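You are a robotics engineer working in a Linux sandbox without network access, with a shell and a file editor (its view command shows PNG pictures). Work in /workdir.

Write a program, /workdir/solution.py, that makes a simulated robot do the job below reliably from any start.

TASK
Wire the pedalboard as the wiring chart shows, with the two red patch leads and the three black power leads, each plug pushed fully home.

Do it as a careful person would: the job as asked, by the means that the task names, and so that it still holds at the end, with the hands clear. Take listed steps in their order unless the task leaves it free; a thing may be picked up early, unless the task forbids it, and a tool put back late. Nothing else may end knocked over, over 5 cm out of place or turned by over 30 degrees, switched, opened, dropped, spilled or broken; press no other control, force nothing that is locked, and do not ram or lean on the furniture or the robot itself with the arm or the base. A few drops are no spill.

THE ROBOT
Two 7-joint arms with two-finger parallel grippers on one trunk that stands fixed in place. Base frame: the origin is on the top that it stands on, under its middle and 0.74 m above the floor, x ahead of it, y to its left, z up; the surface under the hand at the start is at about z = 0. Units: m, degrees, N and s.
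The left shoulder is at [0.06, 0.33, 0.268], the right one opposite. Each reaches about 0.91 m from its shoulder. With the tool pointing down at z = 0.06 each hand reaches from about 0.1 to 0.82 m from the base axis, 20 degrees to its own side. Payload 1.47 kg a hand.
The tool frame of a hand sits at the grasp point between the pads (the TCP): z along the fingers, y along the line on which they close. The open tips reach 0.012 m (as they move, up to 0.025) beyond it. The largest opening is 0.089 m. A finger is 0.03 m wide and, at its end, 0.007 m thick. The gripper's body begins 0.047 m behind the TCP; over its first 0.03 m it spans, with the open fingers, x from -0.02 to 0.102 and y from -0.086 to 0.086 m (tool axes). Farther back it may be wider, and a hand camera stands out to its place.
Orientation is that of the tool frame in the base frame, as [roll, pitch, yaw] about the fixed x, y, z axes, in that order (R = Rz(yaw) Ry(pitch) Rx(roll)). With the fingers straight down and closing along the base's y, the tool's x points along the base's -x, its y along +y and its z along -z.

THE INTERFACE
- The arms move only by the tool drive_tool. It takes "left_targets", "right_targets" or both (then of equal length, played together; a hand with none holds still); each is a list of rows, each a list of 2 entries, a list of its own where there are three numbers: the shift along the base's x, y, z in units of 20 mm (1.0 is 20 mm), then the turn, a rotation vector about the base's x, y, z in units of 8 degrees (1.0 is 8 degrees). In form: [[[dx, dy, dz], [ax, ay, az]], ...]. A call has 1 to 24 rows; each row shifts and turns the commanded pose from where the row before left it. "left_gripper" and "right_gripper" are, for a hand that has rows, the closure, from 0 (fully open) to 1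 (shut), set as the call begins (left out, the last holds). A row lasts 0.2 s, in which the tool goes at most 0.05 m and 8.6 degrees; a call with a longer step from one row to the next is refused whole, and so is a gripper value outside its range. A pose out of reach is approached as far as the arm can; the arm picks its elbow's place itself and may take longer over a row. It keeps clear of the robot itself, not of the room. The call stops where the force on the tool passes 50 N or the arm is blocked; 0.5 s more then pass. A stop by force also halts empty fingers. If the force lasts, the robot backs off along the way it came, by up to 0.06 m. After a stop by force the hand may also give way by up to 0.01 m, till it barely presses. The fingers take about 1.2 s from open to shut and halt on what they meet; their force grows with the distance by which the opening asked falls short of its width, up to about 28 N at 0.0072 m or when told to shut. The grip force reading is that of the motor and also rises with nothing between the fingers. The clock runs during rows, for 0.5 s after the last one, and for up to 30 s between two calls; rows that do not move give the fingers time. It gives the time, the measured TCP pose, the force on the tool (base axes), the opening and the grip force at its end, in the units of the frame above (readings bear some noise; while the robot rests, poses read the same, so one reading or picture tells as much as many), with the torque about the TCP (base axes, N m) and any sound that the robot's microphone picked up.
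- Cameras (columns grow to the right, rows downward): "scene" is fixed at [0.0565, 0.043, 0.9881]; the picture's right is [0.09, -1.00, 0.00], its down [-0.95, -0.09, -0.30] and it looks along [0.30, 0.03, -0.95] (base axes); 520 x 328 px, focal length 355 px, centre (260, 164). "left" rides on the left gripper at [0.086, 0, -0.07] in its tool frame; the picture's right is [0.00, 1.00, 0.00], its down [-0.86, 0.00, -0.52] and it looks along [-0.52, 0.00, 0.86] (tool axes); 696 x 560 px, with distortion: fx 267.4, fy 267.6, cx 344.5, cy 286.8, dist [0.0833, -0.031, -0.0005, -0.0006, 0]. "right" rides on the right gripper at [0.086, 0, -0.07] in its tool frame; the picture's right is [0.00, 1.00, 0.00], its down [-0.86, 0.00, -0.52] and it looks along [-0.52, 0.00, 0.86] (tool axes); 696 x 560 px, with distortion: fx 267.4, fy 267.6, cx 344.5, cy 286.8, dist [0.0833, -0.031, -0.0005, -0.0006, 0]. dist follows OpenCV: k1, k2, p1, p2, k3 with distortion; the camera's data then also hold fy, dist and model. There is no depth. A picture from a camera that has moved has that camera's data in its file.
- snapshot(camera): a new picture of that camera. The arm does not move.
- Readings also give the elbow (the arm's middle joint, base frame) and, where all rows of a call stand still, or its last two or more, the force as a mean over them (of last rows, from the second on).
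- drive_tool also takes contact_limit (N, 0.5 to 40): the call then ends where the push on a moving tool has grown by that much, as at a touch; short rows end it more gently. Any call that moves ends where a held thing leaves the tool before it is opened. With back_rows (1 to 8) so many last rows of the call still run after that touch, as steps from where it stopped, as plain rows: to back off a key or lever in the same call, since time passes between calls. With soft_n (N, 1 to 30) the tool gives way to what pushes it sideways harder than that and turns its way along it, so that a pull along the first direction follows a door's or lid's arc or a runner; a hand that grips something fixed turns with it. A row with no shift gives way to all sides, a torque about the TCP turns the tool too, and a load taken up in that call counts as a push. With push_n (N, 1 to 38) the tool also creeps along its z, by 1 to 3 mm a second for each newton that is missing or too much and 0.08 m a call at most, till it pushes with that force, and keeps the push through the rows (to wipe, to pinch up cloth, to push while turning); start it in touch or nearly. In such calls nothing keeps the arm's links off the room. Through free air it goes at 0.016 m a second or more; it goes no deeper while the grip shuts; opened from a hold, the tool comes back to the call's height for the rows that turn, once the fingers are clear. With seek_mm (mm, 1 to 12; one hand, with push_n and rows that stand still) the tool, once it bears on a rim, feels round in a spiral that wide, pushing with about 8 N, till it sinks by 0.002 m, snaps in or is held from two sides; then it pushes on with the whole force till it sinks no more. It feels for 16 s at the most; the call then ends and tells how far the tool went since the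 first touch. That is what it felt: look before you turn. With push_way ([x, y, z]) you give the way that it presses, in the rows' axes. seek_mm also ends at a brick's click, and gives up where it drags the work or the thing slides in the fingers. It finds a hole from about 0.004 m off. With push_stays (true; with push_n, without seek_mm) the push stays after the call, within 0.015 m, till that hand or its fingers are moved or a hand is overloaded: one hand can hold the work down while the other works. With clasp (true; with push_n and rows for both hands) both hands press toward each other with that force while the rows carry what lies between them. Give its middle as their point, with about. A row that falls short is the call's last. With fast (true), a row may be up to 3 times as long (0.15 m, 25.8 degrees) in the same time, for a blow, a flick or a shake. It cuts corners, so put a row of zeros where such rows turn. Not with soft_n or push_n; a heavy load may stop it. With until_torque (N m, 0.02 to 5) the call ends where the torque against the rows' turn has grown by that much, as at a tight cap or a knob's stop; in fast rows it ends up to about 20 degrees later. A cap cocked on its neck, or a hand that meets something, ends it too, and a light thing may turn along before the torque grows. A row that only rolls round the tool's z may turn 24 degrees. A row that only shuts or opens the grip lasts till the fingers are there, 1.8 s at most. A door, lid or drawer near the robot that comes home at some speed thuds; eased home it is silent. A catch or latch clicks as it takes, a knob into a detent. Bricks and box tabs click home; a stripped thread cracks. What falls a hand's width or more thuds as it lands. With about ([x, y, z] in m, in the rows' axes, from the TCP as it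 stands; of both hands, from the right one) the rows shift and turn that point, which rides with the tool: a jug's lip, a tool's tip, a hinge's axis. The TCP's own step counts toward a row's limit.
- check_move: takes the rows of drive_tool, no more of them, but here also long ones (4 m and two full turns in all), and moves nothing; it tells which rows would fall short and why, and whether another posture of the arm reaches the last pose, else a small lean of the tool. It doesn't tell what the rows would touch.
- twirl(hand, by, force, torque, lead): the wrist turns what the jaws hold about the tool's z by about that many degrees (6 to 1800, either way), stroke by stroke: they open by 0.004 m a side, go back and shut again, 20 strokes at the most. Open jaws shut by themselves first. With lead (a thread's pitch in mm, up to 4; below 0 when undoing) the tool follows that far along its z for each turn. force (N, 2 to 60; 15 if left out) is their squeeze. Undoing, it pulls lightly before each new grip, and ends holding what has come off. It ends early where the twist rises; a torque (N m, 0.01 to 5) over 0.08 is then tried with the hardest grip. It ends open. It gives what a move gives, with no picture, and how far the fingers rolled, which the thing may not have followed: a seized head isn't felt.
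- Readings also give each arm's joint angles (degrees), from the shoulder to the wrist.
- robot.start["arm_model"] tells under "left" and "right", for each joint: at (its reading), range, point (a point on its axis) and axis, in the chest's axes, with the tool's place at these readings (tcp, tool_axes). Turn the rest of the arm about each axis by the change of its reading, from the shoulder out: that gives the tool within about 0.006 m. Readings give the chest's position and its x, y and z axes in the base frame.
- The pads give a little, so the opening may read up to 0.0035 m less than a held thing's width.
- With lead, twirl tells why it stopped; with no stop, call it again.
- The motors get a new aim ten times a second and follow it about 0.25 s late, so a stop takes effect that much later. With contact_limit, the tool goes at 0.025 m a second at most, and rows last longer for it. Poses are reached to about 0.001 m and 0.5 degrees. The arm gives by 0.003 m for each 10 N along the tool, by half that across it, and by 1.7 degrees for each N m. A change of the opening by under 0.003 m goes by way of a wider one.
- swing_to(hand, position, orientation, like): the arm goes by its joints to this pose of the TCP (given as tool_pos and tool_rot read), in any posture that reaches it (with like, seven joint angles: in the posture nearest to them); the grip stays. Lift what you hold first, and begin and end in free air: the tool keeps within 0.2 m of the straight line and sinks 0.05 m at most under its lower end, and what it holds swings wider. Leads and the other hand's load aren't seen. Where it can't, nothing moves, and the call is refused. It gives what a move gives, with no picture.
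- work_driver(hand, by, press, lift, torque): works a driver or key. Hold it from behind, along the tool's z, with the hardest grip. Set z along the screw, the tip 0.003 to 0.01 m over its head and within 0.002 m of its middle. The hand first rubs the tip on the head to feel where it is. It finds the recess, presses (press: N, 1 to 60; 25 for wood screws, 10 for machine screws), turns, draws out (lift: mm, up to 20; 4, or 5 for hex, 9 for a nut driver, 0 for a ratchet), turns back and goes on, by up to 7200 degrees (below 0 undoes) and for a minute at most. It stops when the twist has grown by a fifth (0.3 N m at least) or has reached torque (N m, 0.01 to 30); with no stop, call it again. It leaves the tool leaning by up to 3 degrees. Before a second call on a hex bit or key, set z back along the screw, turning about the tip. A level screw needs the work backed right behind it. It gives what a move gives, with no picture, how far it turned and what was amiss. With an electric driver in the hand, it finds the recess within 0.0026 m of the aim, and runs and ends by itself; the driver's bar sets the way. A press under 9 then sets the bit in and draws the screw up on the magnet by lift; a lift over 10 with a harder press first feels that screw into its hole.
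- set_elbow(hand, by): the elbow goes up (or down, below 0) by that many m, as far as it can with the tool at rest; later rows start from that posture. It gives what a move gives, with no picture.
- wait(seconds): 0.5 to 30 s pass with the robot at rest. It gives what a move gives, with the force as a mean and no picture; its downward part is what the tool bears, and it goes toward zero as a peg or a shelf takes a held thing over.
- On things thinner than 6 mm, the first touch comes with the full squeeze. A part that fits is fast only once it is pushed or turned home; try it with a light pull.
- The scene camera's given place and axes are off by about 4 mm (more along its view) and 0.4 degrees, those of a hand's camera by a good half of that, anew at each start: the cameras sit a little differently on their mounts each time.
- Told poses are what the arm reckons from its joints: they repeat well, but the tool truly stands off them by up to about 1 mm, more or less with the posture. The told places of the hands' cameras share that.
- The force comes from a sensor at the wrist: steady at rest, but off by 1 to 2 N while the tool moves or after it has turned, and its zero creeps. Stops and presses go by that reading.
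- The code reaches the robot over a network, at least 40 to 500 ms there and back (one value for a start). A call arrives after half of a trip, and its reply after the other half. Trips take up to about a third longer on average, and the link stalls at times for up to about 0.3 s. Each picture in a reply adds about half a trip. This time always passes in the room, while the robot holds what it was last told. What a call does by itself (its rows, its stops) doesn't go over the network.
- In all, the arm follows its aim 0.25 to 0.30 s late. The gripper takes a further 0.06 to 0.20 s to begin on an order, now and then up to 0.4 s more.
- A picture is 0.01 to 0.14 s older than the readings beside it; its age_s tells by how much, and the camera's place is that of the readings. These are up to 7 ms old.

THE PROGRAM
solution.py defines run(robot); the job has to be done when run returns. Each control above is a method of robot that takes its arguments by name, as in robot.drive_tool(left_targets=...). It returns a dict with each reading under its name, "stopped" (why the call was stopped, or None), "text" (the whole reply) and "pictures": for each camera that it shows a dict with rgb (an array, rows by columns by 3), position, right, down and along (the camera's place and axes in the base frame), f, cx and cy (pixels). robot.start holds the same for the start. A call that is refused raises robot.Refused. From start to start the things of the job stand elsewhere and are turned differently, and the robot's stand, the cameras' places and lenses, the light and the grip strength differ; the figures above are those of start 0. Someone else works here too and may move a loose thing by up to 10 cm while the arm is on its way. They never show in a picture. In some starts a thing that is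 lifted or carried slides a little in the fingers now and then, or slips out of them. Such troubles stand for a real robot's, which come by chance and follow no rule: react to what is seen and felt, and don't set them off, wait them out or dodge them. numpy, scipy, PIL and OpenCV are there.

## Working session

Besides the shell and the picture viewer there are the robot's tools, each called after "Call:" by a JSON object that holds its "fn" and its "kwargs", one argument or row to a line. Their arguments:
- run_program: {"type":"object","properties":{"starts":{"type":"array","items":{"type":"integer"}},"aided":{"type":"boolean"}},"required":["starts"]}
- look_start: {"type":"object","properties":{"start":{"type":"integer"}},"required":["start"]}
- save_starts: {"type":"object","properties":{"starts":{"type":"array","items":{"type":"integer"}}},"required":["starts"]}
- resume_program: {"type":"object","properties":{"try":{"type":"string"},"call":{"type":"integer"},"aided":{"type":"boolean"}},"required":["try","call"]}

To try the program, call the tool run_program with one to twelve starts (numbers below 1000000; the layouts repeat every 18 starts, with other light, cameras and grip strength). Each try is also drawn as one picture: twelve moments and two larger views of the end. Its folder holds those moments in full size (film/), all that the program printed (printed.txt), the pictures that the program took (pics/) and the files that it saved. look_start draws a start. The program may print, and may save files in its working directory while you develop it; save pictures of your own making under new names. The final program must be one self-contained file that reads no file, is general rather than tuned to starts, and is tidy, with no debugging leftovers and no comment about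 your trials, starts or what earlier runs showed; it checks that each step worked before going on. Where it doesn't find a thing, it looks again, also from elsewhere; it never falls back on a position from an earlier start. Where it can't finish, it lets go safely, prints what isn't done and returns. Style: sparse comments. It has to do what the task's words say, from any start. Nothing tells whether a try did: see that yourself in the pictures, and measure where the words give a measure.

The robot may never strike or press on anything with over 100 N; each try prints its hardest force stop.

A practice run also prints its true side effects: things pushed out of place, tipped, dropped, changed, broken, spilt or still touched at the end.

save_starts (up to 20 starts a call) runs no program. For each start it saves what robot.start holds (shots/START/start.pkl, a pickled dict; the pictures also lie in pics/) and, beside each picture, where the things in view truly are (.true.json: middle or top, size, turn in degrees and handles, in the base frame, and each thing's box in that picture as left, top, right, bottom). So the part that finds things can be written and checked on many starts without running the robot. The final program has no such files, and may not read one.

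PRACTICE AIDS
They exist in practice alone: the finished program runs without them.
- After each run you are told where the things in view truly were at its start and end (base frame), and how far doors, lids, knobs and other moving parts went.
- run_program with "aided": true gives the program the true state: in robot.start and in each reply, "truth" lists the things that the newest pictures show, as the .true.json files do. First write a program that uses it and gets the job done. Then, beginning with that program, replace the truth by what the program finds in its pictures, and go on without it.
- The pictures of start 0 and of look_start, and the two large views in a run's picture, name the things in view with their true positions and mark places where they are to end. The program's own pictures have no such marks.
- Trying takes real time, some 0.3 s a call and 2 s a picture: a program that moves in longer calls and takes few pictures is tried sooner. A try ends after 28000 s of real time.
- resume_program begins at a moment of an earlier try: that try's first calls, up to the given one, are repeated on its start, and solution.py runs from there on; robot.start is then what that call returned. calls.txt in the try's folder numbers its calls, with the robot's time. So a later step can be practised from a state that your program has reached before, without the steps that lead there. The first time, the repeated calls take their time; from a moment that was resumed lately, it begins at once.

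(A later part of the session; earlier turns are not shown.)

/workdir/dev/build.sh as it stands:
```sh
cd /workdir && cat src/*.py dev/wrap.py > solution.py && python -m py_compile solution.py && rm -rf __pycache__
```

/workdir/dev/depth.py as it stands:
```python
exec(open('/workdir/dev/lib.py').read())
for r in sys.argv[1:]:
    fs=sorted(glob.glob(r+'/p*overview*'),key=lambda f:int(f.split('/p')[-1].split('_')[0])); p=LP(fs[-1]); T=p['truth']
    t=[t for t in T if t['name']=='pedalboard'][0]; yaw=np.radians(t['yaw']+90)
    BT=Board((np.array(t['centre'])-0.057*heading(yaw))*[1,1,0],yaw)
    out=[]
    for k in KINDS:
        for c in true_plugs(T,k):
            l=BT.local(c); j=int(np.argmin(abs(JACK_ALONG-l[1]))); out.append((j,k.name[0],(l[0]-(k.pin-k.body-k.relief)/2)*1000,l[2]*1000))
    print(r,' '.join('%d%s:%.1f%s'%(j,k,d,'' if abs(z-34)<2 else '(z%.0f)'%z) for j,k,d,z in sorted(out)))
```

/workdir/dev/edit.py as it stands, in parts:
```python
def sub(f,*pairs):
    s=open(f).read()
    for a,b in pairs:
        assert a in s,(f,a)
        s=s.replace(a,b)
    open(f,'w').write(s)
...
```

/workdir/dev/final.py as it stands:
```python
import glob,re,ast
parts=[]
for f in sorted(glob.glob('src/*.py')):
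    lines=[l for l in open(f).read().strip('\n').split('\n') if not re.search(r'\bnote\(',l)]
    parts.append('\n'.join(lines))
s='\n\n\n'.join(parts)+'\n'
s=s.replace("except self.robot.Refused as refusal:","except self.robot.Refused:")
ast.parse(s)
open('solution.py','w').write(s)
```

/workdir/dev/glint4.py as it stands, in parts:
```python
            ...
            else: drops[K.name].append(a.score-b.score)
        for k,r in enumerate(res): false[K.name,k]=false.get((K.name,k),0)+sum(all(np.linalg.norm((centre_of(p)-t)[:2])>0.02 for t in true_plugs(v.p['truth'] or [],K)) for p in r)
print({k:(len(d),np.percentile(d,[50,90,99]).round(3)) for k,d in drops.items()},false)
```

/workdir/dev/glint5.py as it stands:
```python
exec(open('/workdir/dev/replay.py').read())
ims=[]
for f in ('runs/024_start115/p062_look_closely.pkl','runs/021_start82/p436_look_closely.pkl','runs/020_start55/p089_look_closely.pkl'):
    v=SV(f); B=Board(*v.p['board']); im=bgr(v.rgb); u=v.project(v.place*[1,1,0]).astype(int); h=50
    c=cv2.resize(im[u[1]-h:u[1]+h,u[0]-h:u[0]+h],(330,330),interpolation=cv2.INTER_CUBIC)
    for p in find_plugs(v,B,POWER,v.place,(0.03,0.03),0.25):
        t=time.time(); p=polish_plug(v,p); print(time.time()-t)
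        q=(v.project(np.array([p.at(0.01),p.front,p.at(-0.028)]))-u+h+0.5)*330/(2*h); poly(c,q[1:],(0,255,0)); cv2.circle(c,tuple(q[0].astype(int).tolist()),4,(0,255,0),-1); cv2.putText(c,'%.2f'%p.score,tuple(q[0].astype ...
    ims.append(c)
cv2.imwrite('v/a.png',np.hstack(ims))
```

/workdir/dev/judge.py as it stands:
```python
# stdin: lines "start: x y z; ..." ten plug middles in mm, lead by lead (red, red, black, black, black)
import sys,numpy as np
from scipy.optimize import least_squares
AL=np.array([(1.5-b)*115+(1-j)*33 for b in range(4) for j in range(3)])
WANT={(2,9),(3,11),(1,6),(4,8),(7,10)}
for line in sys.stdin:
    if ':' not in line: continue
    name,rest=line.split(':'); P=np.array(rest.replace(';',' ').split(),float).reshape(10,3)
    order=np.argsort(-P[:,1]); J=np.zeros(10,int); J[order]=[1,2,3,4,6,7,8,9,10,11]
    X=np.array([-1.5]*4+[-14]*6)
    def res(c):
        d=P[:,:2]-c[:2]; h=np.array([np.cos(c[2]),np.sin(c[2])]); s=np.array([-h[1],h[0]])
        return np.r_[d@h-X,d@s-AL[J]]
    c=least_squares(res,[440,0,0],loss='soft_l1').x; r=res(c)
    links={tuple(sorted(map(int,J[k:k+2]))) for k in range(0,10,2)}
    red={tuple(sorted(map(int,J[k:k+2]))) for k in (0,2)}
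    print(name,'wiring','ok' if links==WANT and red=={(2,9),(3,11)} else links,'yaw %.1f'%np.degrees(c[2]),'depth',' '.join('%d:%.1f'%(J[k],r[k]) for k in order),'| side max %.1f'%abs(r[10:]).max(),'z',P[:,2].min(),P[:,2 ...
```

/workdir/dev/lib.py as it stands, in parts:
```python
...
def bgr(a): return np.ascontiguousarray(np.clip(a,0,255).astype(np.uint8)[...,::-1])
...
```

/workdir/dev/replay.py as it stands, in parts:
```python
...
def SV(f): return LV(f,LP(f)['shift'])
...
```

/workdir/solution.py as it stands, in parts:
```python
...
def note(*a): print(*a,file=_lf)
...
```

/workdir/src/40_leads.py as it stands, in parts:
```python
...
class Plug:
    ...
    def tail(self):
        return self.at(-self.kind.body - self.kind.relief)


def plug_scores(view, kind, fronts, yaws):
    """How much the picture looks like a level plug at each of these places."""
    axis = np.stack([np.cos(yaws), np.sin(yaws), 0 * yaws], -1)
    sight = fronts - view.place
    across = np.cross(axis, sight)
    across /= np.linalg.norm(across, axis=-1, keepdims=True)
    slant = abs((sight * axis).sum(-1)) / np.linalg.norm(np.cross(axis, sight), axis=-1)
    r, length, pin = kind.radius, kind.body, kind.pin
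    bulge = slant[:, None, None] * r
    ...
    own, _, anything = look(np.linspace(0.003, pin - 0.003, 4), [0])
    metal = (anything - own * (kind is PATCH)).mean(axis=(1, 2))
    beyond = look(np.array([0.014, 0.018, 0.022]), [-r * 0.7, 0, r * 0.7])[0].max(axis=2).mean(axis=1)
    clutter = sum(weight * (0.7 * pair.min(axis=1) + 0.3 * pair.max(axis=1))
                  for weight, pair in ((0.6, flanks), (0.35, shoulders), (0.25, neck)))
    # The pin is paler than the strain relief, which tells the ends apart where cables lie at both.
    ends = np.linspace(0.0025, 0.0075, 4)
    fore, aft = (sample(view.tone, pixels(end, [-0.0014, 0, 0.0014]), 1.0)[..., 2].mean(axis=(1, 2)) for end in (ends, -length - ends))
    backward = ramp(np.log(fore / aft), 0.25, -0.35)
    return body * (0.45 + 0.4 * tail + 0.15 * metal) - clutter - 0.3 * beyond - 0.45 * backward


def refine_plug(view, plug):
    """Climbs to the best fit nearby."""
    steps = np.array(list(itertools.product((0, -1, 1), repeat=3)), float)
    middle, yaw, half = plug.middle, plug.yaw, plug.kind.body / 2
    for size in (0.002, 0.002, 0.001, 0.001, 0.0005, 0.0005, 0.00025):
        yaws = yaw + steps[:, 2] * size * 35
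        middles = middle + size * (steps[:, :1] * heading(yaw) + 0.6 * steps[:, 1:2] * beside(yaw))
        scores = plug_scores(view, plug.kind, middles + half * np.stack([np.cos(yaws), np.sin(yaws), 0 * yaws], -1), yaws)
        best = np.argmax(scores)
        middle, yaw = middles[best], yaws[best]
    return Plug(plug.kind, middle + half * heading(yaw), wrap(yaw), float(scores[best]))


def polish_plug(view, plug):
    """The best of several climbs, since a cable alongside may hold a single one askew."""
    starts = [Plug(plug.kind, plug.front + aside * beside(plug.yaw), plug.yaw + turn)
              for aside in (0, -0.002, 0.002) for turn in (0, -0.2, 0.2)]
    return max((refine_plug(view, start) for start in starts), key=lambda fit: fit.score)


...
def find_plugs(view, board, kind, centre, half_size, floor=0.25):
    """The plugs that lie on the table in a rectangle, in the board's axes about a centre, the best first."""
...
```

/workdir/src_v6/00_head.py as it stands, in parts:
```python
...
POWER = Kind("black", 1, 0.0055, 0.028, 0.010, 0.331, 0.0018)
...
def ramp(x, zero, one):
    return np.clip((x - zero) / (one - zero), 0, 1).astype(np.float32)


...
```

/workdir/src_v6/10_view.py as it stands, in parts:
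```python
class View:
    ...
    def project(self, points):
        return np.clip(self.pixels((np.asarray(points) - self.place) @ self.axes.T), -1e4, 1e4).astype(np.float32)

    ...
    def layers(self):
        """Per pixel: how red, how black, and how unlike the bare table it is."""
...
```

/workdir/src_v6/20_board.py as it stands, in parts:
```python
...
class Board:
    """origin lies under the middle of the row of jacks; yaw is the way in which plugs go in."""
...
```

View /workdir/v/a.png

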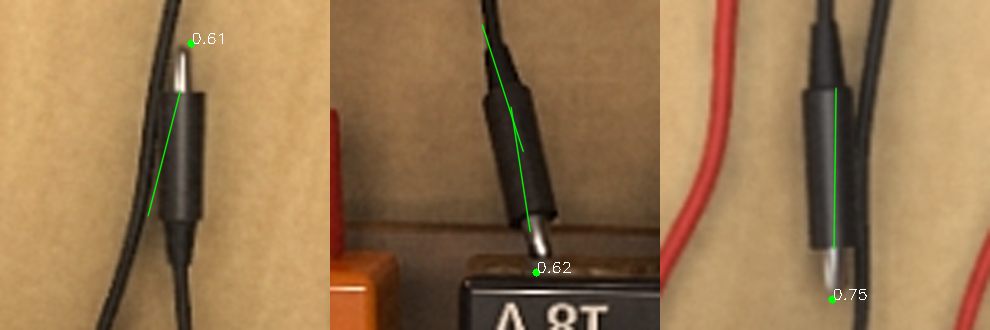

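```bash
cd /workdir && cat > dev/glint6.py <<'E'
exec(open('/workdir/dev/replay.py').read())
src=open('src/40_leads.py').read(); s=src[src.index('def plug_scores'):src.index('def refine_plug')].replace("    return body *","    print(np.round([body[0],tail[0],metal[0],*flanks[0],*shoulders[0],*neck[0],beyond[0],backward[0]],2),end=' ')\n    return body *").replace('def plug_scores','def ps2'); exec(s)
f='runs/024_start115/p062_look_closely.pkl'; v=SV(f); B=Board(*v.p['board'])
p=polish_plug(v,find_plugs(v,B,POWER,v.place,(0.03,0.03),0.25)[0])
print('body tail metal flanks shoulders neck beyond backward')
for t in (-0.36,-0.3,-0.24,-0.12,0,0.12,0.24,0.3,0.36): print(t,ps2(v,POWER,p.front[None],np.array([p.yaw+t])))
u=v.project(p.middle).astype(int); h=40
c=[cv2.resize(a[u[1]-h:u[1]+h,u[0]-h:u[0]+h],(300,300),interpolation=cv2.INTER_NEAREST) for a in (bgr(v.rgb),bgr(v.layers[...,[1,1,1]]*255))]
cv2.imwrite('v/a.png',np.hstack(c))
E
python dev/glint6.py
```

```text
body tail metal flanks shoulders neck beyond backward
[0.32 0.   0.4  0.98 0.02 0.46 0.83 0.   0.   0.   0.42] -0.36 [-0.40915126]
[0.36 0.   0.46 0.96 0.03 0.42 0.87 0.21 0.   0.   0.32] -0.3 [-0.3494848]
[0.42 0.   0.54 0.9  0.03 0.38 0.88 0.99 0.   0.   0.22] -0.24 [-0.31524706]
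[0.57 0.84 0.71 0.89 0.02 0.   1.   0.28 0.   0.   0.  ] -0.12 [0.2097337]
[0.92 0.96 0.93 0.84 0.01 0.   1.   0.43 0.   0.   0.  ] 0 [0.6056843]
[1.   0.22 1.   0.64 0.25 0.   1.   1.   1.   1.   0.  ] 0.12 [-0.18765455]
[0.98 0.93 1.   0.   0.93 0.   1.   0.   0.24 0.76 0.  ] 0.24 [0.4290925]
[1.   1.   1.   0.   0.88 0.   1.   0.   0.14 0.79 0.  ] 0.3 [0.48721963]
[0.71 0.78 0.99 0.   0.92 0.   1.   0.   0.81 0.91 0.  ] 0.36 [0.03773555]
```

```bash
cd /workdir && python - <<'E'
exec(open('dev/edit.py').read())
sub('src/40_leads.py',("""    backward = ramp(np.log(fore / aft), 0.25, -0.35)
    return body * (0.45 + 0.4 * tail + 0.15 * metal) - clutter - 0.3 * beyond - 0.45 * backward
""","""    paler = np.log(fore / aft)
    doubt = 0.3 * beyond * (1 - 0.85 * metal * ramp(paler, 0.2, 0.6)) + 0.45 * ramp(paler, 0.25, -0.35)
    return body * (0.45 + 0.4 * tail + 0.15 * metal) - clutter - doubt
"""))
E
python dev/glint5.py >/dev/null; sed -i 's/sum(all(np.linalg.norm((centre_of(p)-t)\[:2\])>0.02/sum(p.score>0.5 and all(np.linalg.norm((centre_of(p)-t)[:2])>0.02/' dev/glint4.py; (python dev/glint4.py 1 > /tmp/g0 2>&1 &  python dev/glint4.py 3 > /tmp/g2 2>&1; wait); cat /tmp/g0 /tmp/g2
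```

```text
{'red': (176, array([0.   , 0.001, 0.011])), 'black': (261, array([0.   , 0.   , 0.006]))} {('red', 0): 4, ('red', 1): 4, ('black', 0): 15, ('black', 1): 15}
022_start90/p110_look_closely.pkl red 0.97 None None
024_start115/p060_overview.pkl black 0.73 0.84 177
{'red': (171, array([0.   , 0.001, 0.013])), 'black': (251, array([0.   , 0.   , 0.016]))} {('red', 0): 4, ('red', 1): 4, ('black', 0): 14, ('black', 1): 14}
```

View /workdir/v/a.png

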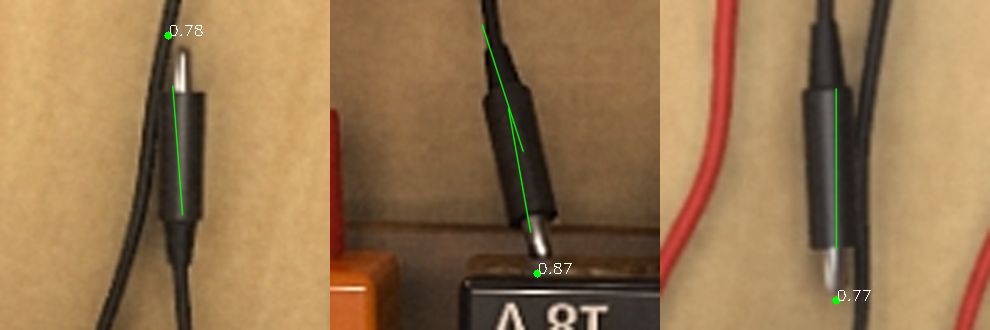

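```bash
cd /workdir && python dev/final.py && python -c "import solution" && awk 'length>140{print NR": "length}' solution.py; md5sum solution.py && cp solution.py dev/solution_v8.py; grep -c "note(" solution.py
```

```text
c8470c069f34692ca8a5684b1f34c967  solution.py
0
```

Call:
{"fn": "run_program", "kwargs": {
  "starts": [133,109,120,122,124,119]
}}

```text
start 133: the program ran to its end; ended at 541 s after 363 calls; force stops 0; side effects: none; picture: runs/025_start133/film.png
truly, at the start (base frame, m): red patch lead middle [0.337, 0.01, 0.004]; patch plug middle [0.339, 0.252, 0.007], turned 179.0 degrees; patch plug middle [0.339, -0.232, 0.007], turned 1.0 degrees; red patch lead middle [0.24, -0.064, 0.003]; patch plug middle [0.194, 0.173, 0.007], turned 156.0 degrees; patch plug middle [0.288, -0.301, 0.007], turned 19.0 degrees; black power lead middle [0.351, 0.033, 0.004]; power plug middle [0.369, 0.217, 0.005], turned 179.0 degrees; power plug middle [0.289, -0.14, 0.005], turned -31.0 degrees; black power lead middle [0.331, -0.049, 0.002]; power plug middle [0.289, 0.132, 0.005], turned 5.0 degrees; power plug middle [0.386, -0.228, 0.005], turned -167.0 degrees; black power lead middle [0.261, 0.052, 0.003]; power plug middle [0.283, 0.238, 0.005], turned -6.0 degrees; power plug middle [0.212, -0.126, 0.006], turned 158.0 degrees; wiring chart middle [0.661, 0.02, 0.191], turned -90.0 degrees
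truly, at the end (base frame, m): red patch lead middle [0.315, 0.023, 0.017]; patch plug middle [0.433, 0.163, 0.034], turned -91.0 degrees; patch plug middle [0.411, -0.132, 0.034], turned 80.0 degrees; red patch lead middle [0.315, 0.08, 0.019]; patch plug middle [0.436, 0.211, 0.034], turned 90.0 degrees; patch plug middle [0.416, -0.066, 0.034], turned 88.0 degrees; black power lead middle [0.324, 0.052, 0.018]; power plug middle [0.42, 0.13, 0.034], turned 85.0 degrees; power plug middle [0.409, -0.016, 0.034], turned 86.0 degrees; black power lead middle [0.32, -0.047, 0.018]; power plug middle [0.412, 0.017, 0.034], turned -95.0 degrees; power plug middle [0.403, -0.098, 0.034], turned -97.0 degrees; black power lead middle [0.332, 0.152, 0.019]; power plug middle [0.429, 0.245, 0.034], turned -94.0 degrees; power plug middle [0.414, 0.05, 0.034], turned -94.0 degrees

start 109: the program ran to its end; ended at 722 s after 430 calls; force stops 2, the hardest at 50 N; side effects: none; picture: runs/025_start109/film.png
truly, at the start (base frame, m): red patch lead middle [0.349, -0.003, 0.004]; patch plug middle [0.341, 0.237, 0.007], turned 11.0 degrees; patch plug middle [0.325, -0.244, 0.007], turned 176.0 degrees; red patch lead middle [0.275, 0.081, 0.003]; patch plug middle [0.281, 0.323, 0.007], turned 12.0 degrees; patch plug middle [0.268, -0.161, 0.007], turned 159.0 degrees; black power lead middle [0.427, -0.077, 0.002]; power plug middle [0.369, 0.101, 0.005], turned 18.0 degrees; power plug middle [0.482, -0.255, 0.005], turned -162.0 degrees; black power lead middle [0.327, -0.037, 0.002]; power plug middle [0.306, 0.143, 0.005], turned 166.0 degrees; power plug middle [0.374, -0.217, 0.005], turned 5.0 degrees; black power lead middle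 [0.187, 0.073, 0.002]; power plug middle [0.171, 0.26, 0.005], turned -175.0 degrees; power plug middle [0.205, -0.112, 0.005], turned 6.0 degrees; pedalboard middle [0.488, 0.039, 0.04], turned -85.0 degrees
truly, at the end (base frame, m): red patch lead middle [0.324, 0.016, 0.018]; patch plug middle [0.418, 0.164, 0.034], turned -85.0 degrees; patch plug middle [0.451, -0.112, 0.034], turned -82.0 degrees; red patch lead middle [0.335, -0.043, 0.018]; patch plug middle [0.423, 0.115, 0.034], turned 94.0 degrees; patch plug middle [0.459, -0.178, 0.034], turned 140.0 degrees; black power lead middle [0.333, 0.077, 0.021]; power plug middle [0.404, 0.195, 0.034], turned -84.0 degrees; power plug middle [0.427, 0.001, 0.034], turned 96.0 degrees; black power lead middle [0.342, -0.012, 0.034]; power plug middle [0.416, 0.081, 0.034], turned -83.0 degrees; power plug middle [0.435, -0.065, 0.034], turned 100.0 degrees; black power lead middle [0.341, -0.104, 0.02]; power plug middle [0.431, -0.032, 0.034], turned 97.0 degrees; power plug middle [0.445, -0.146, 0.034], turned 97.0 degrees
Trying again: the cable is still caught under the board
Trying again: the cable is still caught under the board

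start 120: the program ran to its end; ended at 845 s after 472 calls; force stops 0; side effects: none; picture: runs/025_start120/film.png
truly, at the start (base frame, m): red patch lead middle [0.263, 0.08, 0.003]; patch plug middle [0.438, 0.247, 0.007], turned -38.0 degrees; patch plug middle [0.087, -0.086, 0.007], turned 126.0 degrees; red patch lead middle [0.29, 0.191, 0.003]; patch plug middle [0.461, 0.362, 0.007], turned -35.0 degrees; patch plug middle [0.117, 0.021, 0.007], turned 120.0 degrees; black power lead middle [0.327, 0.078, 0.002]; power plug middle [0.456, 0.213, 0.005], turned 136.0 degrees; power plug middle [0.198, -0.057, 0.005], turned -43.0 degrees; black power lead middle [0.325, 0.173, 0.002]; power plug middle [0.456, 0.307, 0.005], turned 135.0 degrees; power plug middle [0.196, 0.039, 0.005], turned -44.0 degrees; black power lead middle [0.238, 0.248, 0.002]; power plug middle [0.353, 0.395, 0.005], turned 142.0 degrees; power plug middle [0.125, 0.099, 0.005], turned -37.0 degrees; wiring chart middle [0.558, -0.097, 0.191], turned -133.0 degrees
truly, at the end (base frame, m): red patch lead middle [0.286, 0.12, 0.015]; patch plug middle [0.46, 0.146, 0.034], turned -130.0 degrees; patch plug middle [0.274, -0.061, 0.034], turned -134.0 degrees; red patch lead middle [0.249, 0.072, 0.019]; patch plug middle [0.427, 0.109, 0.034], turned -131.0 degrees; patch plug middle [0.23, -0.109, 0.034], turned -138.0 degrees; black power lead middle [0.336, 0.144, 0.016]; power plug middle [0.474, 0.177, 0.034], turned -130.0 degrees; power plug middle [0.343, 0.032, 0.034], turned -136.0 degrees; black power lead middle [0.276, 0.097, 0.018]; power plug middle [0.398, 0.092, 0.034], turned 47.0 degrees; power plug middle [0.299, -0.017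, 0.034], turned 49.0 degrees; black power lead middle [0.207, 0.027, 0.021]; power plug middle [0.321, 0.007, 0.034], turned 65.0 degrees; power plug middle [0.244, -0.078, 0.034], turned 51.0 degrees
Trying again: the right hand didn't get there: stopped in row 7 (right hand): the force on the tool changed by as much as was asked; the commanded pose now lies on the row's line, as far along as the tool got

start 122: the program ran to its end; ended at 621 s after 375 calls; force stops 0; side effects: none; picture: runs/025_start122/film.png
truly, at the start (base frame, m): red patch lead middle [0.324, -0.014, 0.003]; patch plug middle [0.298, 0.225, 0.007], turned -171.0 degrees; patch plug middle [0.317, -0.255, 0.007], turned 165.0 degrees; red patch lead middle [0.268, 0.06, 0.003]; patch plug middle [0.26, 0.302, 0.007], turned 12.0 degrees; patch plug middle [0.273, -0.182, 0.007], turned 167.0 degrees; black power lead middle [0.382, -0.033, 0.002]; power plug middle [0.383, 0.154, 0.005], turned 179.0 degrees; power plug middle [0.379, -0.219, 0.005], turned 0.0 degrees; black power lead middle [0.361, 0.118, 0.002]; power plug middle [0.334, 0.303, 0.005], turned -171.0 degrees; power plug middle [0.392, -0.066, 0.006], turned 8.0 degrees; black power lead middle [0.204, 0.007, 0.002]; power plug middle [0.198, 0.194, 0.005], turned -178.0 degrees; power plug middle [0.214, -0.18, 0.005], turned 3.0 degrees; pedalboard middle [0.498, -0.014, 0.039], turned -89.0 degrees
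truly, at the end (base frame, m): red patch lead middle [0.332, -0.072, 0.015]; patch plug middle [0.438, 0.075, 0.034], turned -84.0 degrees; patch plug middle [0.441, -0.22, 0.034], turned -91.0 degrees; red patch lead middle [0.328, -0.016, 0.016]; patch plug middle [0.437, 0.124, 0.034], turned -73.0 degrees; patch plug middle [0.44, -0.154, 0.034], turned -91.0 degrees; black power lead middle [0.362, -0.042, 0.016]; power plug middle [0.428, 0.043, 0.034], turned -91.0 degrees; power plug middle [0.43, -0.105, 0.034], turned -88.0 degrees; black power lead middle [0.34, 0.056, 0.016]; power plug middle [0.426, 0.157, 0.034], turned -88.0 degrees; power plug middle [0.429, -0.039, 0.034], turned -87.0 degrees; black power lead middle [0.332, -0.134, 0.019]; power plug middle [0.429, -0.072, 0.034], turned -99.0 degrees; power plug middle [0.431, -0.187, 0.034], turned 92.0 degrees

start 124: the program ran to its end; ended at 653 s after 404 calls; force stops 0; side effects: none; picture: runs/025_start124/film.png
truly, at the start (base frame, m): red patch lead middle [0.335, -0.004, 0.003]; patch plug middle [0.334, 0.238, 0.007], turned 9.0 degrees; patch plug middle [0.335, -0.246, 0.007], turned 172.0 degrees; red patch lead middle [0.256, 0.056, 0.003]; patch plug middle [0.246, 0.296, 0.007], turned -2.0 degrees; patch plug middle [0.268, -0.185, 0.007], turned -179.0 degrees; black power lead middle [0.375, 0.001, 0.002]; power plug middle [0.38, 0.187, 0.005], turned 173.0 degrees; power plug middle [0.371, -0.186, 0.005], turned -1.0 degrees; black power lead middle [0.305, 0.028, 0.003]; power plug middle [0.366, 0.199, 0.006], turned 161.0 degrees; power plug middle [0.301, -0.157, 0.005], turned 5.0 degrees; black power lead middle [0.257, 0.125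, 0.002]; power plug middle [0.292, 0.306, 0.005], turned 173.0 degrees; power plug middle [0.243, -0.055, 0.005], turned 14.0 degrees; wiring chart middle [0.661, 0.02, 0.191], turned -90.0 degrees
truly, at the end (base frame, m): red patch lead middle [0.317, -0.003, 0.015]; patch plug middle [0.423, 0.138, 0.034], turned -29.0 degrees; patch plug middle [0.433, -0.14, 0.034], turned -91.0 degrees; red patch lead middle [0.323, -0.061, 0.019]; patch plug middle [0.425, 0.089, 0.034], turned 92.0 degrees; patch plug middle [0.435, -0.206, 0.034], turned 95.0 degrees; black power lead middle [0.324, -0.021, 0.017]; power plug middle [0.416, 0.056, 0.034], turned -82.0 degrees; power plug middle [0.421, -0.091, 0.034], turned -89.0 degrees; black power lead middle [0.328, 0.066, 0.018]; power plug middle [0.412, 0.171, 0.034], turned -86.0 degrees; power plug middle [0.419, -0.025, 0.034], turned 94.0 degrees; black power lead middle [0.324, -0.121, 0.02]; power plug middle [0.42, -0.058, 0.034], turned 93.0 degrees; power plug middle [0.424, -0.173, 0.034], turned -88.0 degrees
Trying again: the left hand didn't get there: stopped in row 8 (left hand): the force on the tool changed by as much as was asked; the commanded pose now lies on the row's line, as far along as the tool got

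start 119: the program ran to its end; ended at 746 s after 425 calls; force stops 0; side effects: none; picture: runs/025_start119/film.png
truly, at the start (base frame, m): red patch lead middle [0.324, -0.018, 0.003]; patch plug middle [0.337, 0.224, 0.007], turned 4.0 degrees; patch plug middle [0.31, -0.259, 0.007], turned 170.0 degrees; red patch lead middle [0.234, 0.086, 0.003]; patch plug middle [0.196, 0.325, 0.007], turned 19.0 degrees; patch plug middle [0.269, -0.153, 0.007], turned 174.0 degrees; black power lead middle [0.397, 0.085, 0.002]; power plug middle [0.403, 0.272, 0.005], turned 177.0 degrees; power plug middle [0.39, -0.101, 0.005], turned -1.0 degrees; black power lead middle [0.407, -0.088, 0.003]; power plug middle [0.388, 0.098, 0.006], turned -160.0 degrees; power plug middle [0.422, -0.274, 0.005], turned 4.0 degrees; black power lead middle [0.24, -0.048, 0.002]; power plug middle [0.208, 0.136, 0.005], turned -170.0 degrees; power plug middle [0.275, -0.232, 0.005], turned 11.0 degrees; pedalboard middle [0.5, 0.053, 0.039], turned -88.0 degrees
truly, at the end (base frame, m): red patch lead middle [0.335, -0.011, 0.015]; patch plug middle [0.435, 0.139, 0.034], turned -71.0 degrees; patch plug middle [0.449, -0.155, 0.034], turned -89.0 degrees; red patch lead middle [0.327, 0.041, 0.016]; patch plug middle [0.433, 0.188, 0.034], turned -82.0 degrees; patch plug middle [0.446, -0.089, 0.034], turned 94.0 degrees; black power lead middle [0.338, 0.027, 0.016]; power plug middle [0.426, 0.106, 0.034], turned -87.0 degrees; power plug middle [0.433, -0.041, 0.034], turned -86.0 degrees; black power lead middle [0.339, -0.075, 0.018]; power plug middle [0.432, -0.008, 0.034], turned -87.0 degrees; power plug middle [0.437, -0.123, 0.034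], turned 96.0 degrees; black power lead middle [0.337, 0.115, 0.022]; power plug middle [0.421, 0.221, 0.034], turned 154.0 degrees; power plug middle [0.43, 0.025, 0.034], turned 93.0 degrees
```

```bash
cd /workdir && sed -i 's/\[-1.5\]\*4/[-3.6]*4/' dev/judge.py && python dev/judge.py <<'E'
133: 433 163 34;411 -132 34;436 211 34;416 -66 34;420 130 34;409 -16 34;412 17 34;403 -98 34;429 245 34;414 50 34
109: 418 164 34;451 -112 34;423 115 34;459 -178 34;404 195 34;427 1 34;416 81 34;435 -65 34;431 -32 34;445 -146 34
120: 460 146 34;274 -61 34;427 109 34;230 -109 34;474 177 34;343 32 34;398 92 34;299 -17 34;321 7 34;244 -78 34
122: 438 75 34;441 -220 34;437 124 34;440 -154 34;428 43 34;430 -105 34;426 157 34;429 -39 34;429 -72 34;431 -187 34
124: 423 138 34;433 -140 34;425 89 34;435 -206 34;416 56 34;421 -91 34;412 171 34;419 -25 34;420 -58 34;424 -173 34
119: 435 139 34;449 -155 34;433 188 34;446 -89 34;426 106 34;433 -41 34;432 -8 34;437 -123 34;421 221 34;430 25 34
E
sed -n 36,110p runs/025_start109/calls.txt | cut -c1-90 | awk '{printf "%s %s %s; ", $1,$2,$4}'; echo; grep -n -A12 "work_free" runs/022_start91/log.txt | grep -E "work_free|come_down" | cut -c1-220 | head -20
```

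```text
133 wiring ok yaw 355.7 depth 1:0.4 2:-0.5 3:0.1 4:-0.1 6:-0.1 7:0.4 8:-0.2 9:0.1 10:-0.1 11:0.0 | side max 1.1 z 34.0 34.0
109 wiring ok yaw 6.9 depth 1:0.6 2:0.3 3:-0.6 4:-1.2 6:0.1 7:0.1 8:0.1 9:-0.1 10:0.3 11:-0.1 | side max 1.0 z 34.0 34.0
120 wiring ok yaw -2922.1 depth 1:-0.1 2:-0.2 3:0.1 4:0.4 6:-0.3 7:0.1 8:-0.1 9:0.4 10:-0.1 11:-0.1 | side max 1.2 z 34.0 34.0
122 wiring ok yaw 0.7 depth 1:-0.4 2:-0.2 3:0.2 4:0.2 6:0.2 7:-0.2 8:0.4 9:-0.6 10:0.4 11:-0.4 | side max 0.8 z 34.0 34.0
124 wiring ok yaw 2.0 depth 1:0.1 2:-0.4 3:-0.1 4:0.1 6:0.3 7:0.2 8:0.0 9:-0.1 10:0.2 11:-0.4 | side max 0.8 z 34.0 34.0
119 wiring ok yaw 2.7 depth 1:0.1 2:0.2 3:-0.1 4:-0.3 6:-0.1 7:0.4 8:-0.2 9:0.1 10:-0.1 11:0.0 | side max 1.0 z 34.0 34.0
36 46.8 drive_tool; 37 48.3 drive_tool; 38 49.2 drive_tool; 39 50.8 drive_tool; 40 53.0 swing_to; 41 53.2 check_move; 42 57.3 drive_tool; 43 59.8 drive_tool; 44 62.9 drive_tool; 45 64.0 drive_tool; 46 65.3 drive_tool; 47 67.5 swing_to; 48 68.8 drive_tool; 49 70.0 drive_tool; 50 71.3 drive_tool; 51 74.4 swing_to; 52 74.5 snapshot; 53 82.7 swing_to; 54 82.8 snapshot; 55 85.1 swing_to; 56 85.3 check_move; 57 86.8 drive_tool; 58 88.3 drive_tool; 59 89.3 drive_tool; 60 91.2 drive_tool; 61 92.5 drive_tool; 62 94.7 swing_to; 63 94.9 check_move; 64 99.0 drive_tool; 65 101.5 drive_tool; 66 104.9 drive_tool; 67 106.0 drive_tool; 68 107.3 drive_tool; 69 109.7 swing_to; 70 118.7 drive_tool; 71 120.3 drive_tool; 72 121.8 drive_tool; 73 122.9 drive_tool; 74 124.3 drive_tool; 75 127.5 swing_to; 76 127.7 snapshot; 77 136.6 swing_to; 78 136.8 snapshot; 79 138.4 swing_to; 80 138.5 check_move; 81 140.1 drive_tool; 82 141.6 drive_tool; 83 142.5 drive_tool; 84 144.0 drive_tool; 85 149.6 drive_tool; 86 155.1 drive_tool; 87 156.0 drive_tool; 88 157.3 drive_tool;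 89 158.5 drive_tool; 90 161.6 drive_tool; 91 162.6 drive_tool; 92 166.5 swing_to; 93 166.7 snapshot; 94 175.4 swing_to; 95 175.6 snapshot; 96 177.8 swing_to; 97 178.0 check_move; 98 179.5 drive_tool; 99 181.1 drive_tool; 100 182.0 drive_tool; 101 183.5 drive_tool; 102 187.9 drive_tool; 103 195.1 drive_tool; 104 195.3 snapshot; 105 200.4 drive_tool; 106 201.3 drive_tool; 107 202.2 drive_tool; 108 203.2 drive_tool; 109 204.1 drive_tool; 110 205.1 drive_tool; 
55:   [40] 50.3s work_free~ l [418.2, -58.1, 160.1] [180.0, -0.2, -174.4] J[45,15,3,110,-1,56,-127] F[-0.2, 0.0, 0.7] g21.6 
57:   [42] 54.5s work_free l [419.5, -56.4, 75.1] [-179.9, -0.2, -174.4] J[44,23,3,114,-2,43,-126] F[0.2, 0.2, -0.1] g11.5 
58:   [43] 56.9s work_free l [426.0, -57.6, 74.8] [179.8, -0.4, -174.5] J[43,24,4,112,-2,44,-127] F[-11.4, -0.8, 4.1] g12.1 
59:   [44] 62.3s work_free r [395.6, -303.4, 34.2] [179.9, -0.2, 31.1] J[13,-1,-9,157,0,24,-26] F[-0.2, 1.1, 0.5] g10.8 
60:   [45] 63.8s work_free r [377.9, -314.3, 34.8] [179.9, -0.2, 31.1] J[12,-4,-10,160,-2,24,-27] F[-0.1, -0.1, -0.2] g10.8 
61:   [46] 64.8s work_free l [424.3, -54.7, 74.7] [-179.7, 0.5, -173.9] J[43,23,4,114,-2,42,-126] F[0.0, 0.1, 0.1] g11.5 
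```

View /workdir/runs/025_start109/film.png

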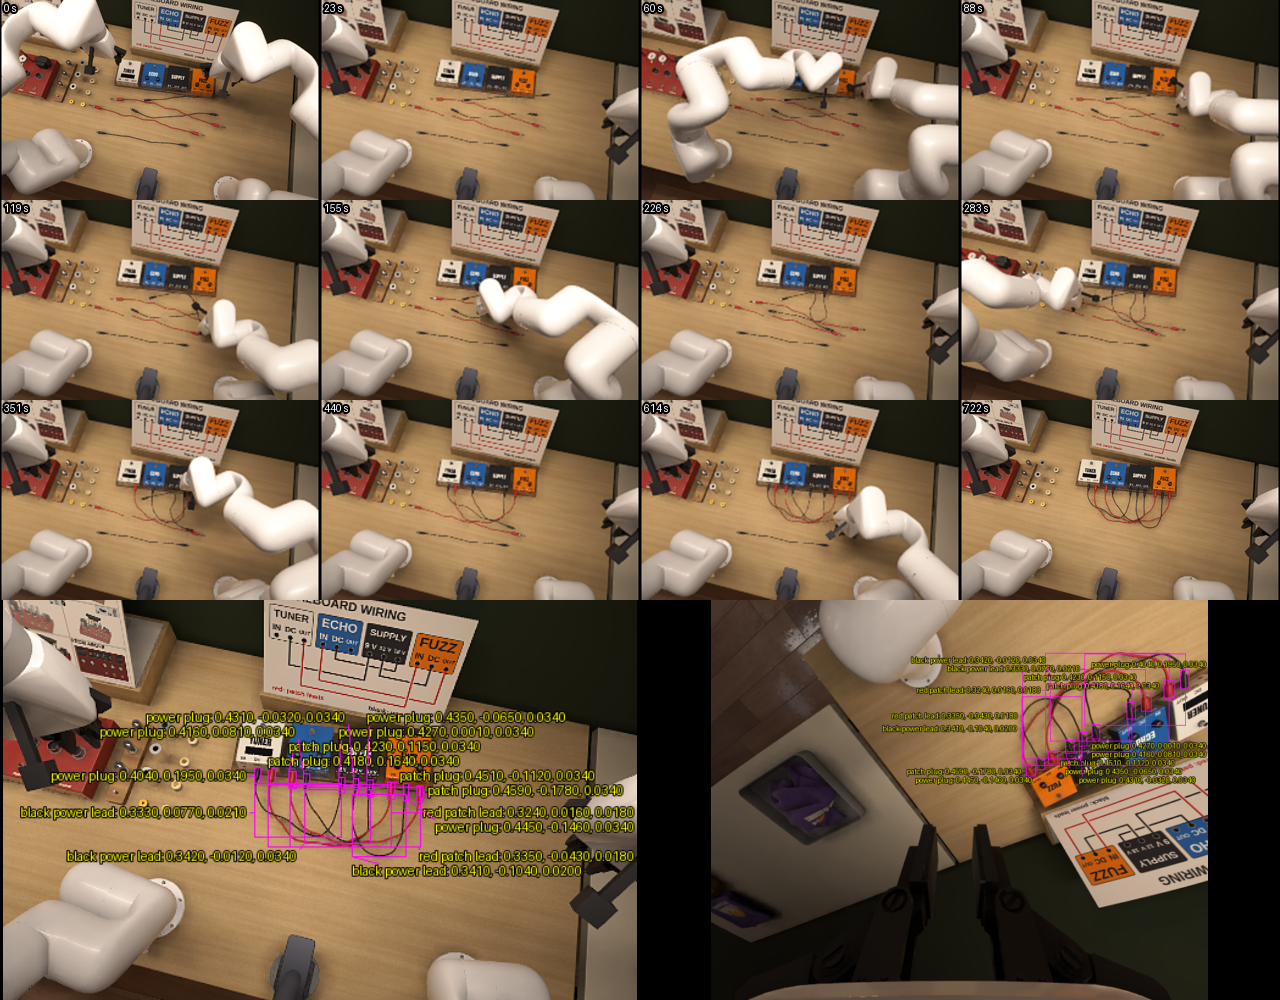

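```bash
cd /workdir && sh dev/build.sh; grep -h -E "work_free " runs/01[5-9]_*/log.txt runs/02[01]_*/log.txt | cut -c1-200 | head -30
```

```text
   [42] 66.5s work_free l [417.7, -59.5, 75.2] [-179.9, -0.2, -174.4] J[44,23,4,114,-2,43,-126] F[0.0, -0.2, 0.0] g11.6 
   [43] 68.9s work_free l [426.0, -60.6, 75.0] [179.8, -0.4, -174.6] J[43,24,4,112,-2,45,-127] F[-11.7, 0.3, 4.5] g12.1 
   [44] 74.4s work_free r [411.9, -295.7, 34.7] [179.7, 0.0, 30.7] J[39,2,-33,153,2,25,-26] F[-0.2, -0.3, -0.3] g10.9 
   [45] 76.7s work_free r [376.8, -315.8, 35.0] [179.7, 0.0, 30.7] J[36,-5,-35,160,-8,24,-22] F[-0.1, 0.3, -0.1] g10.9 
   [46] 78.6s work_free l [417.5, -59.4, 74.4] [-179.9, 0.5, -174.3] J[44,23,4,114,-3,43,-125] F[0.0, -0.1, -0.2] g11.6 
   [42] 66.2s work_free l [419.2, -58.2, 75.4] [-179.9, 0.2, -174.3] J[44,23,3,114,-2,43,-126] F[0.2, 0.0, 0.4] g12.2 
   [43] 68.8s work_free l [425.9, -58.8, 75.5] [179.5, -0.5, -174.5] J[44,24,3,112,-2,45,-127] F[-12.2, 1.1, 5.1] g12.2 
   [44] 74.5s work_free r [399.0, -302.6, 33.7] [-179.9, 0.0, 31.2] J[13,0,-8,156,0,24,-27] F[0.5, -0.7, -0.3] g10.9 
   [45] 76.4s work_free r [378.4, -313.8, 33.7] [-179.9, 0.0, 31.2] J[12,-3,-9,160,-1,24,-28] F[0.1, 0.2, -0.1] g10.9 
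   [46] 77.7s work_free l [424.8, -55.8, 75.2] [-179.8, 0.6, -173.9] J[44,23,3,114,-2,43,-126] F[0.0, 0.1, 0.3] g12.2 
```

Call:
{"fn": "run_program", "kwargs": {
  "starts": [109],
  "aided": true
}}

```text
start 109: the program ran to its end; ended at 835 s after 491 calls; force stops 0; side effects: none; picture: runs/026_start109/film.png
truly, at the start (base frame, m): red patch lead middle [0.349, -0.003, 0.004]; patch plug middle [0.341, 0.237, 0.007], turned 11.0 degrees; patch plug middle [0.325, -0.244, 0.007], turned 176.0 degrees; red patch lead middle [0.275, 0.081, 0.003]; patch plug middle [0.281, 0.323, 0.007], turned 12.0 degrees; patch plug middle [0.268, -0.161, 0.007], turned 159.0 degrees; black power lead middle [0.427, -0.077, 0.002]; power plug middle [0.369, 0.101, 0.005], turned 18.0 degrees; power plug middle [0.482, -0.255, 0.005], turned -162.0 degrees; black power lead middle [0.327, -0.037, 0.002]; power plug middle [0.306, 0.143, 0.005], turned 166.0 degrees; power plug middle [0.374, -0.217, 0.005], turned 5.0 degrees; black power lead middle [0.187, 0.073, 0.002]; power plug middle [0.171, 0.26, 0.005], turned -175.0 degrees; power plug middle [0.205, -0.112, 0.005], turned 6.0 degrees; pedalboard middle [0.488, 0.039, 0.04], turned -85.0 degrees
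truly, at the end (base frame, m): red patch lead middle [0.335, -0.052, 0.02]; patch plug middle [0.423, 0.109, 0.034], turned -84.0 degrees; patch plug middle [0.459, -0.184, 0.034], turned -83.0 degrees; red patch lead middle [0.324, 0.006, 0.018]; patch plug middle [0.418, 0.157, 0.034], turned 95.0 degrees; patch plug middle [0.451, -0.119, 0.034], turned 97.0 degrees; black power lead middle [0.33, 0.075, 0.023]; power plug middle [0.403, 0.189, 0.034], turned 97.0 degrees; power plug middle [0.427, -0.006, 0.034], turned 97.0 degrees; black power lead middle [0.334, -0.018, 0.018]; power plug middle [0.417, 0.075, 0.034], turned -82.0 degrees; power plug middle [0.435, -0.071, 0.034], turned 104.0 degrees; black power lead middle [0.341, -0.11, 0.023]; power plug middle [0.431, -0.038, 0.034], turned 100.0 degrees; power plug middle [0.445, -0.153, 0.034], turned 97.0 degrees
Trying again: the right hand didn't get there: stopped in row 3 (right hand): the held thing left the tool; the commanded pose is now the measured one
Trying again: the lead caught or slipped: stopped in row 1 (right hand): the force on the tool changed by as much as was asked; the commanded pose now lies on the row's line, as far along as the tool got
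Trying again: the plug didn't go into SUPPLY 9 V
```

```bash
cd /workdir && grep -E "work_free |lay out" runs/026_start109/log.txt | cut -c1-200; for n in $(grep -n SETBACK runs/026_start109/log.txt | cut -d: -f1); do echo ---; sed -n "$((n-12)),$((n+4))p" runs/026_start109/log.txt | grep -v -E "push_home|check|options" | cut -c1-190; done; python dev/depth.py runs/026*
```

```text
lay out [  24. -293.] to [-160. -220.] 16
   [42] 58.6s work_free l [420.0, -56.4, 75.8] [180.0, -0.1, -174.3] J[43,23,4,114,-2,43,-126] F[0.2, 0.1, 0.3] g12.1 
   [43] 61.2s work_free l [426.1, -57.3, 75.7] [179.7, -0.8, -174.5] J[43,24,4,112,-2,45,-127] F[-12.0, 1.2, 4.6] g12.3 
   [44] 66.7s work_free r [397.7, -303.0, 34.4] [180.0, 0.2, 31.1] J[14,0,-9,156,0,25,-26] F[0.1, -0.5, -0.8] g10.8 
   [45] 68.2s work_free r [380.1, -313.9, 34.1] [180.0, 0.2, 31.1] J[12,-3,-10,159,-2,24,-27] F[0.1, -0.1, 0.0] g10.8 
   [46] 69.3s work_free l [425.5, -55.2, 74.4] [-179.8, 0.7, -174.1] J[43,23,4,114,-3,42,-126] F[-0.2, -0.1, -0.1] g12.1 
---
push [-4.   0.6  1.5] [-12.1  -0.9   3.3]
push [-3.5  0.7  1.4] [-15.7  -1.8   4.7]
push [-3.2  0.6  1.4] [-17.2  -1.    3.8]
push [-2.8  0.6  1.5] [-20.   -1.3   3.5]
   [222] 392.2s insert r [420.5, -7.9, 56.9] [-179.9, -0.4, -172.8] J[33,18,8,125,-4,38,-143] F[-0.3, 0.0, 0.1] g16.5 
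   [223] 393.1s insert r [419.5, -9.2, 61.0] [-180.0, 0.1, -173.3] J[33,17,8,126,-4,38,-142] F[0.1, 0.0, -0.1] g16.5 
   [224] 394.4s insert r [419.1, -8.7, 62.0] [-180.0, 0.1, -173.3] J[33,17,8,126,-4,38,-142] F[-1.6, 0.4, 2.2] g0.0 
   [225] 395.6s insert r [415.7, -10.4, 60.6] [-179.9, 0.1, -173.3] J[33,17,9,126,-4,37,-142] F[0.1, -0.1, 0.6] g0.0 stopped in row 3 (right hand): the held thing left the tool; the commande
SETBACK the right hand didn't get there: stopped in row 3 (right hand): the held thing left the tool; the commanded pose is now the measured one
   [226] 396.9s let_go r [415.6, -10.3, 60.5] [-179.9, 0.1, -173.3] J[33,17,9,126,-4,37,-142] F[0.1, 0.0, 0.3] g16.1 
   [227] 398.0s let_go r [415.7, -9.9, 90.3] [-179.9, 0.1, -173.3] J[33,13,9,125,-3,42,-142] F[0.1, -0.2, 0.0] g16.1 
   [228] 399.2s overview r [415.2, -10.1, 159.6] [-180.0, 0.1, -173.3] J[32,6,10,122,-2,52,-144] F[0.1, 0.1, -0.1] g22.0 
   [229] 401.0s overview~ r [432.4, 17.9, 240.5] [180.0, -24.8, -173.3] J[37,26,0,80,12,96,-151] F[-0.3, 0.2, 0.4] g22.0 
---
   [231] 405.6s look_down~ r [494.7, -2.0, 142.1] [-179.8, -13.2, -174.1] J[36,28,-2,92,7,72,-154] F[0.1, 0.0, -0.1] g22.0 
   [232] snapshot right look_closely
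hover [-4.9  2.   0. ] 4.6 0.76 back 0.024 open 0.022 entry 0 roll 0 risk 0.13 tilt 0.4
   [233] 408.0s pick_up~ r [411.8, -9.0, 160.1] [-180.0, 0.3, -169.4] J[42,6,1,122,0,52,-148] F[-0.3, 0.4, 0.1] g22.0 
   [235] 409.6s come_down r [412.8, -7.7, 46.4] [-180.0, -0.4, -169.5] J[41,18,2,126,-1,35,-148] F[0.2, 0.2, 0.3] g22.0 
   [236] 411.2s come_down r [412.8, -9.0, 29.1] [-179.9, -0.4, -169.5] J[40,21,2,127,-1,33,-148] F[-0.1, -0.1, 0.0] g22.0 
   [237] 412.1s come_down r [411.9, -8.8, 26.0] [-179.9, -0.3, -169.5] J[40,21,2,127,-1,32,-148] F[0.1, 0.3, 0.1] g22.0 
   [238] 413.4s come_down r [413.1, -10.3, 25.9] [180.0, 0.1, -169.7] J[40,21,2,127,-1,32,-147] F[0.9, -2.6, 0.3] g10.3 
   [239] 414.6s carry r [412.0, -10.4, 25.9] [-179.9, -0.2, -169.9] J[40,21,2,127,-1,32,-147] F[-3.0, -3.4, 1.0] g10.3 stopped in row 1 (right hand): the force on the tool changed by as much
SETBACK the lead caught or slipped: stopped in row 1 (right hand): the force on the tool changed by as much as was asked; the commanded pose now lies on the row's line, as far along as the t
   [240] 415.8s recover r [412.0, -10.5, 26.0] [-179.9, -0.2, -169.7] J[40,21,2,127,-1,32,-147] F[-0.9, -3.9, 0.2] g10.3 stopped in row 1 (right hand): the force on the tool changed by as mu
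   [241] 417.6s recover r [412.6, -9.7, 42.2] [-179.7, -0.4, -169.9] J[40,19,2,127,-2,35,-147] F[-2.6, -6.2, 2.5] g10.3 stopped in row 2 (right hand): the force on the tool changed by as muc
   [242] 419.6s let_go r [412.6, -9.8, 42.5] [-179.7, -0.5, -170.0] J[40,19,3,127,-1,35,-147] F[0.1, 0.1, 0.0] g16.1 
   [243] 420.7s let_go r [412.0, -8.7, 69.9] [179.7, 0.0, -169.5] J[39,15,3,127,-1,38,-148] F[0.2, -0.2, -0.2] g16.1 
---
   [280] 472.2s insert r [395.1, -13.2, 55.7] [179.9, 0.2, -173.1] J[36,15,7,130,-3,35,-141] F[0.1, -0.1, 0.0] g10.8 
   [281] 473.6s insert r [407.2, -11.4, 55.2] [179.9, 0.2, -173.1] J[35,16,7,128,-4,36,-142] F[0.0, 0.1, 0.0] g10.8 
   [282] 491.3s insert r [415.3, -11.8, 59.4] [-180.0, -0.2, -172.5] J[33,17,9,126,-4,37,-143] F[-9.0, 1.9, 0.4] g10.8 the right tool went since the first touch: [0.0003, -0.0017, 0.0052]
push [-3.9 -2.2  3.7] [-8.8  3.1  0.4]
push [-3.9 -2.2  3.7] [-12.5   1.6   1.5]
push [-3.8 -2.2  3.7] [-17.    0.5   3.7]
push [-3.6 -2.3  3.5] [-19.5   0.    3.2]
   [287] 497.1s insert r [400.0, -14.2, 57.3] [179.9, 0.2, -173.7] J[34,15,9,130,-4,35,-140] F[0.2, 0.1, 0.0] g10.8 
SETBACK the plug didn't go into SUPPLY 9 V
   [288] 502.8s recover r [335.0, -7.8, 47.6] [179.9, 0.4, -161.6] J[35,10,14,139,-5,31,-145] F[-0.1, -0.2, 0.1] g10.8 
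   [289] 504.3s recover r [335.1, -7.8, 29.4] [179.8, 0.4, -161.6] J[36,13,13,139,-7,28,-144] F[0.1, 0.2, 0.1] g10.8 
   [290] 505.4s let_go r [335.0, -7.9, 29.4] [179.8, 0.4, -161.6] J[36,13,13,139,-7,28,-144] F[0.1, 0.1, 0.1] g16.5 
   [291] 506.6s let_go r [334.5, -8.1, 59.0] [179.8, 0.4, -161.6] J[35,8,15,139,-4,33,-146] F[-0.2, -0.1, -0.5] g16.5 
runs/026_start109 1b:-1.6 2r:1.4 3r:0.5 4b:-1.6 6b:-1.5 7b:-1.4 8b:-1.5 9r:0.5 10b:-1.6 11r:0.6
```

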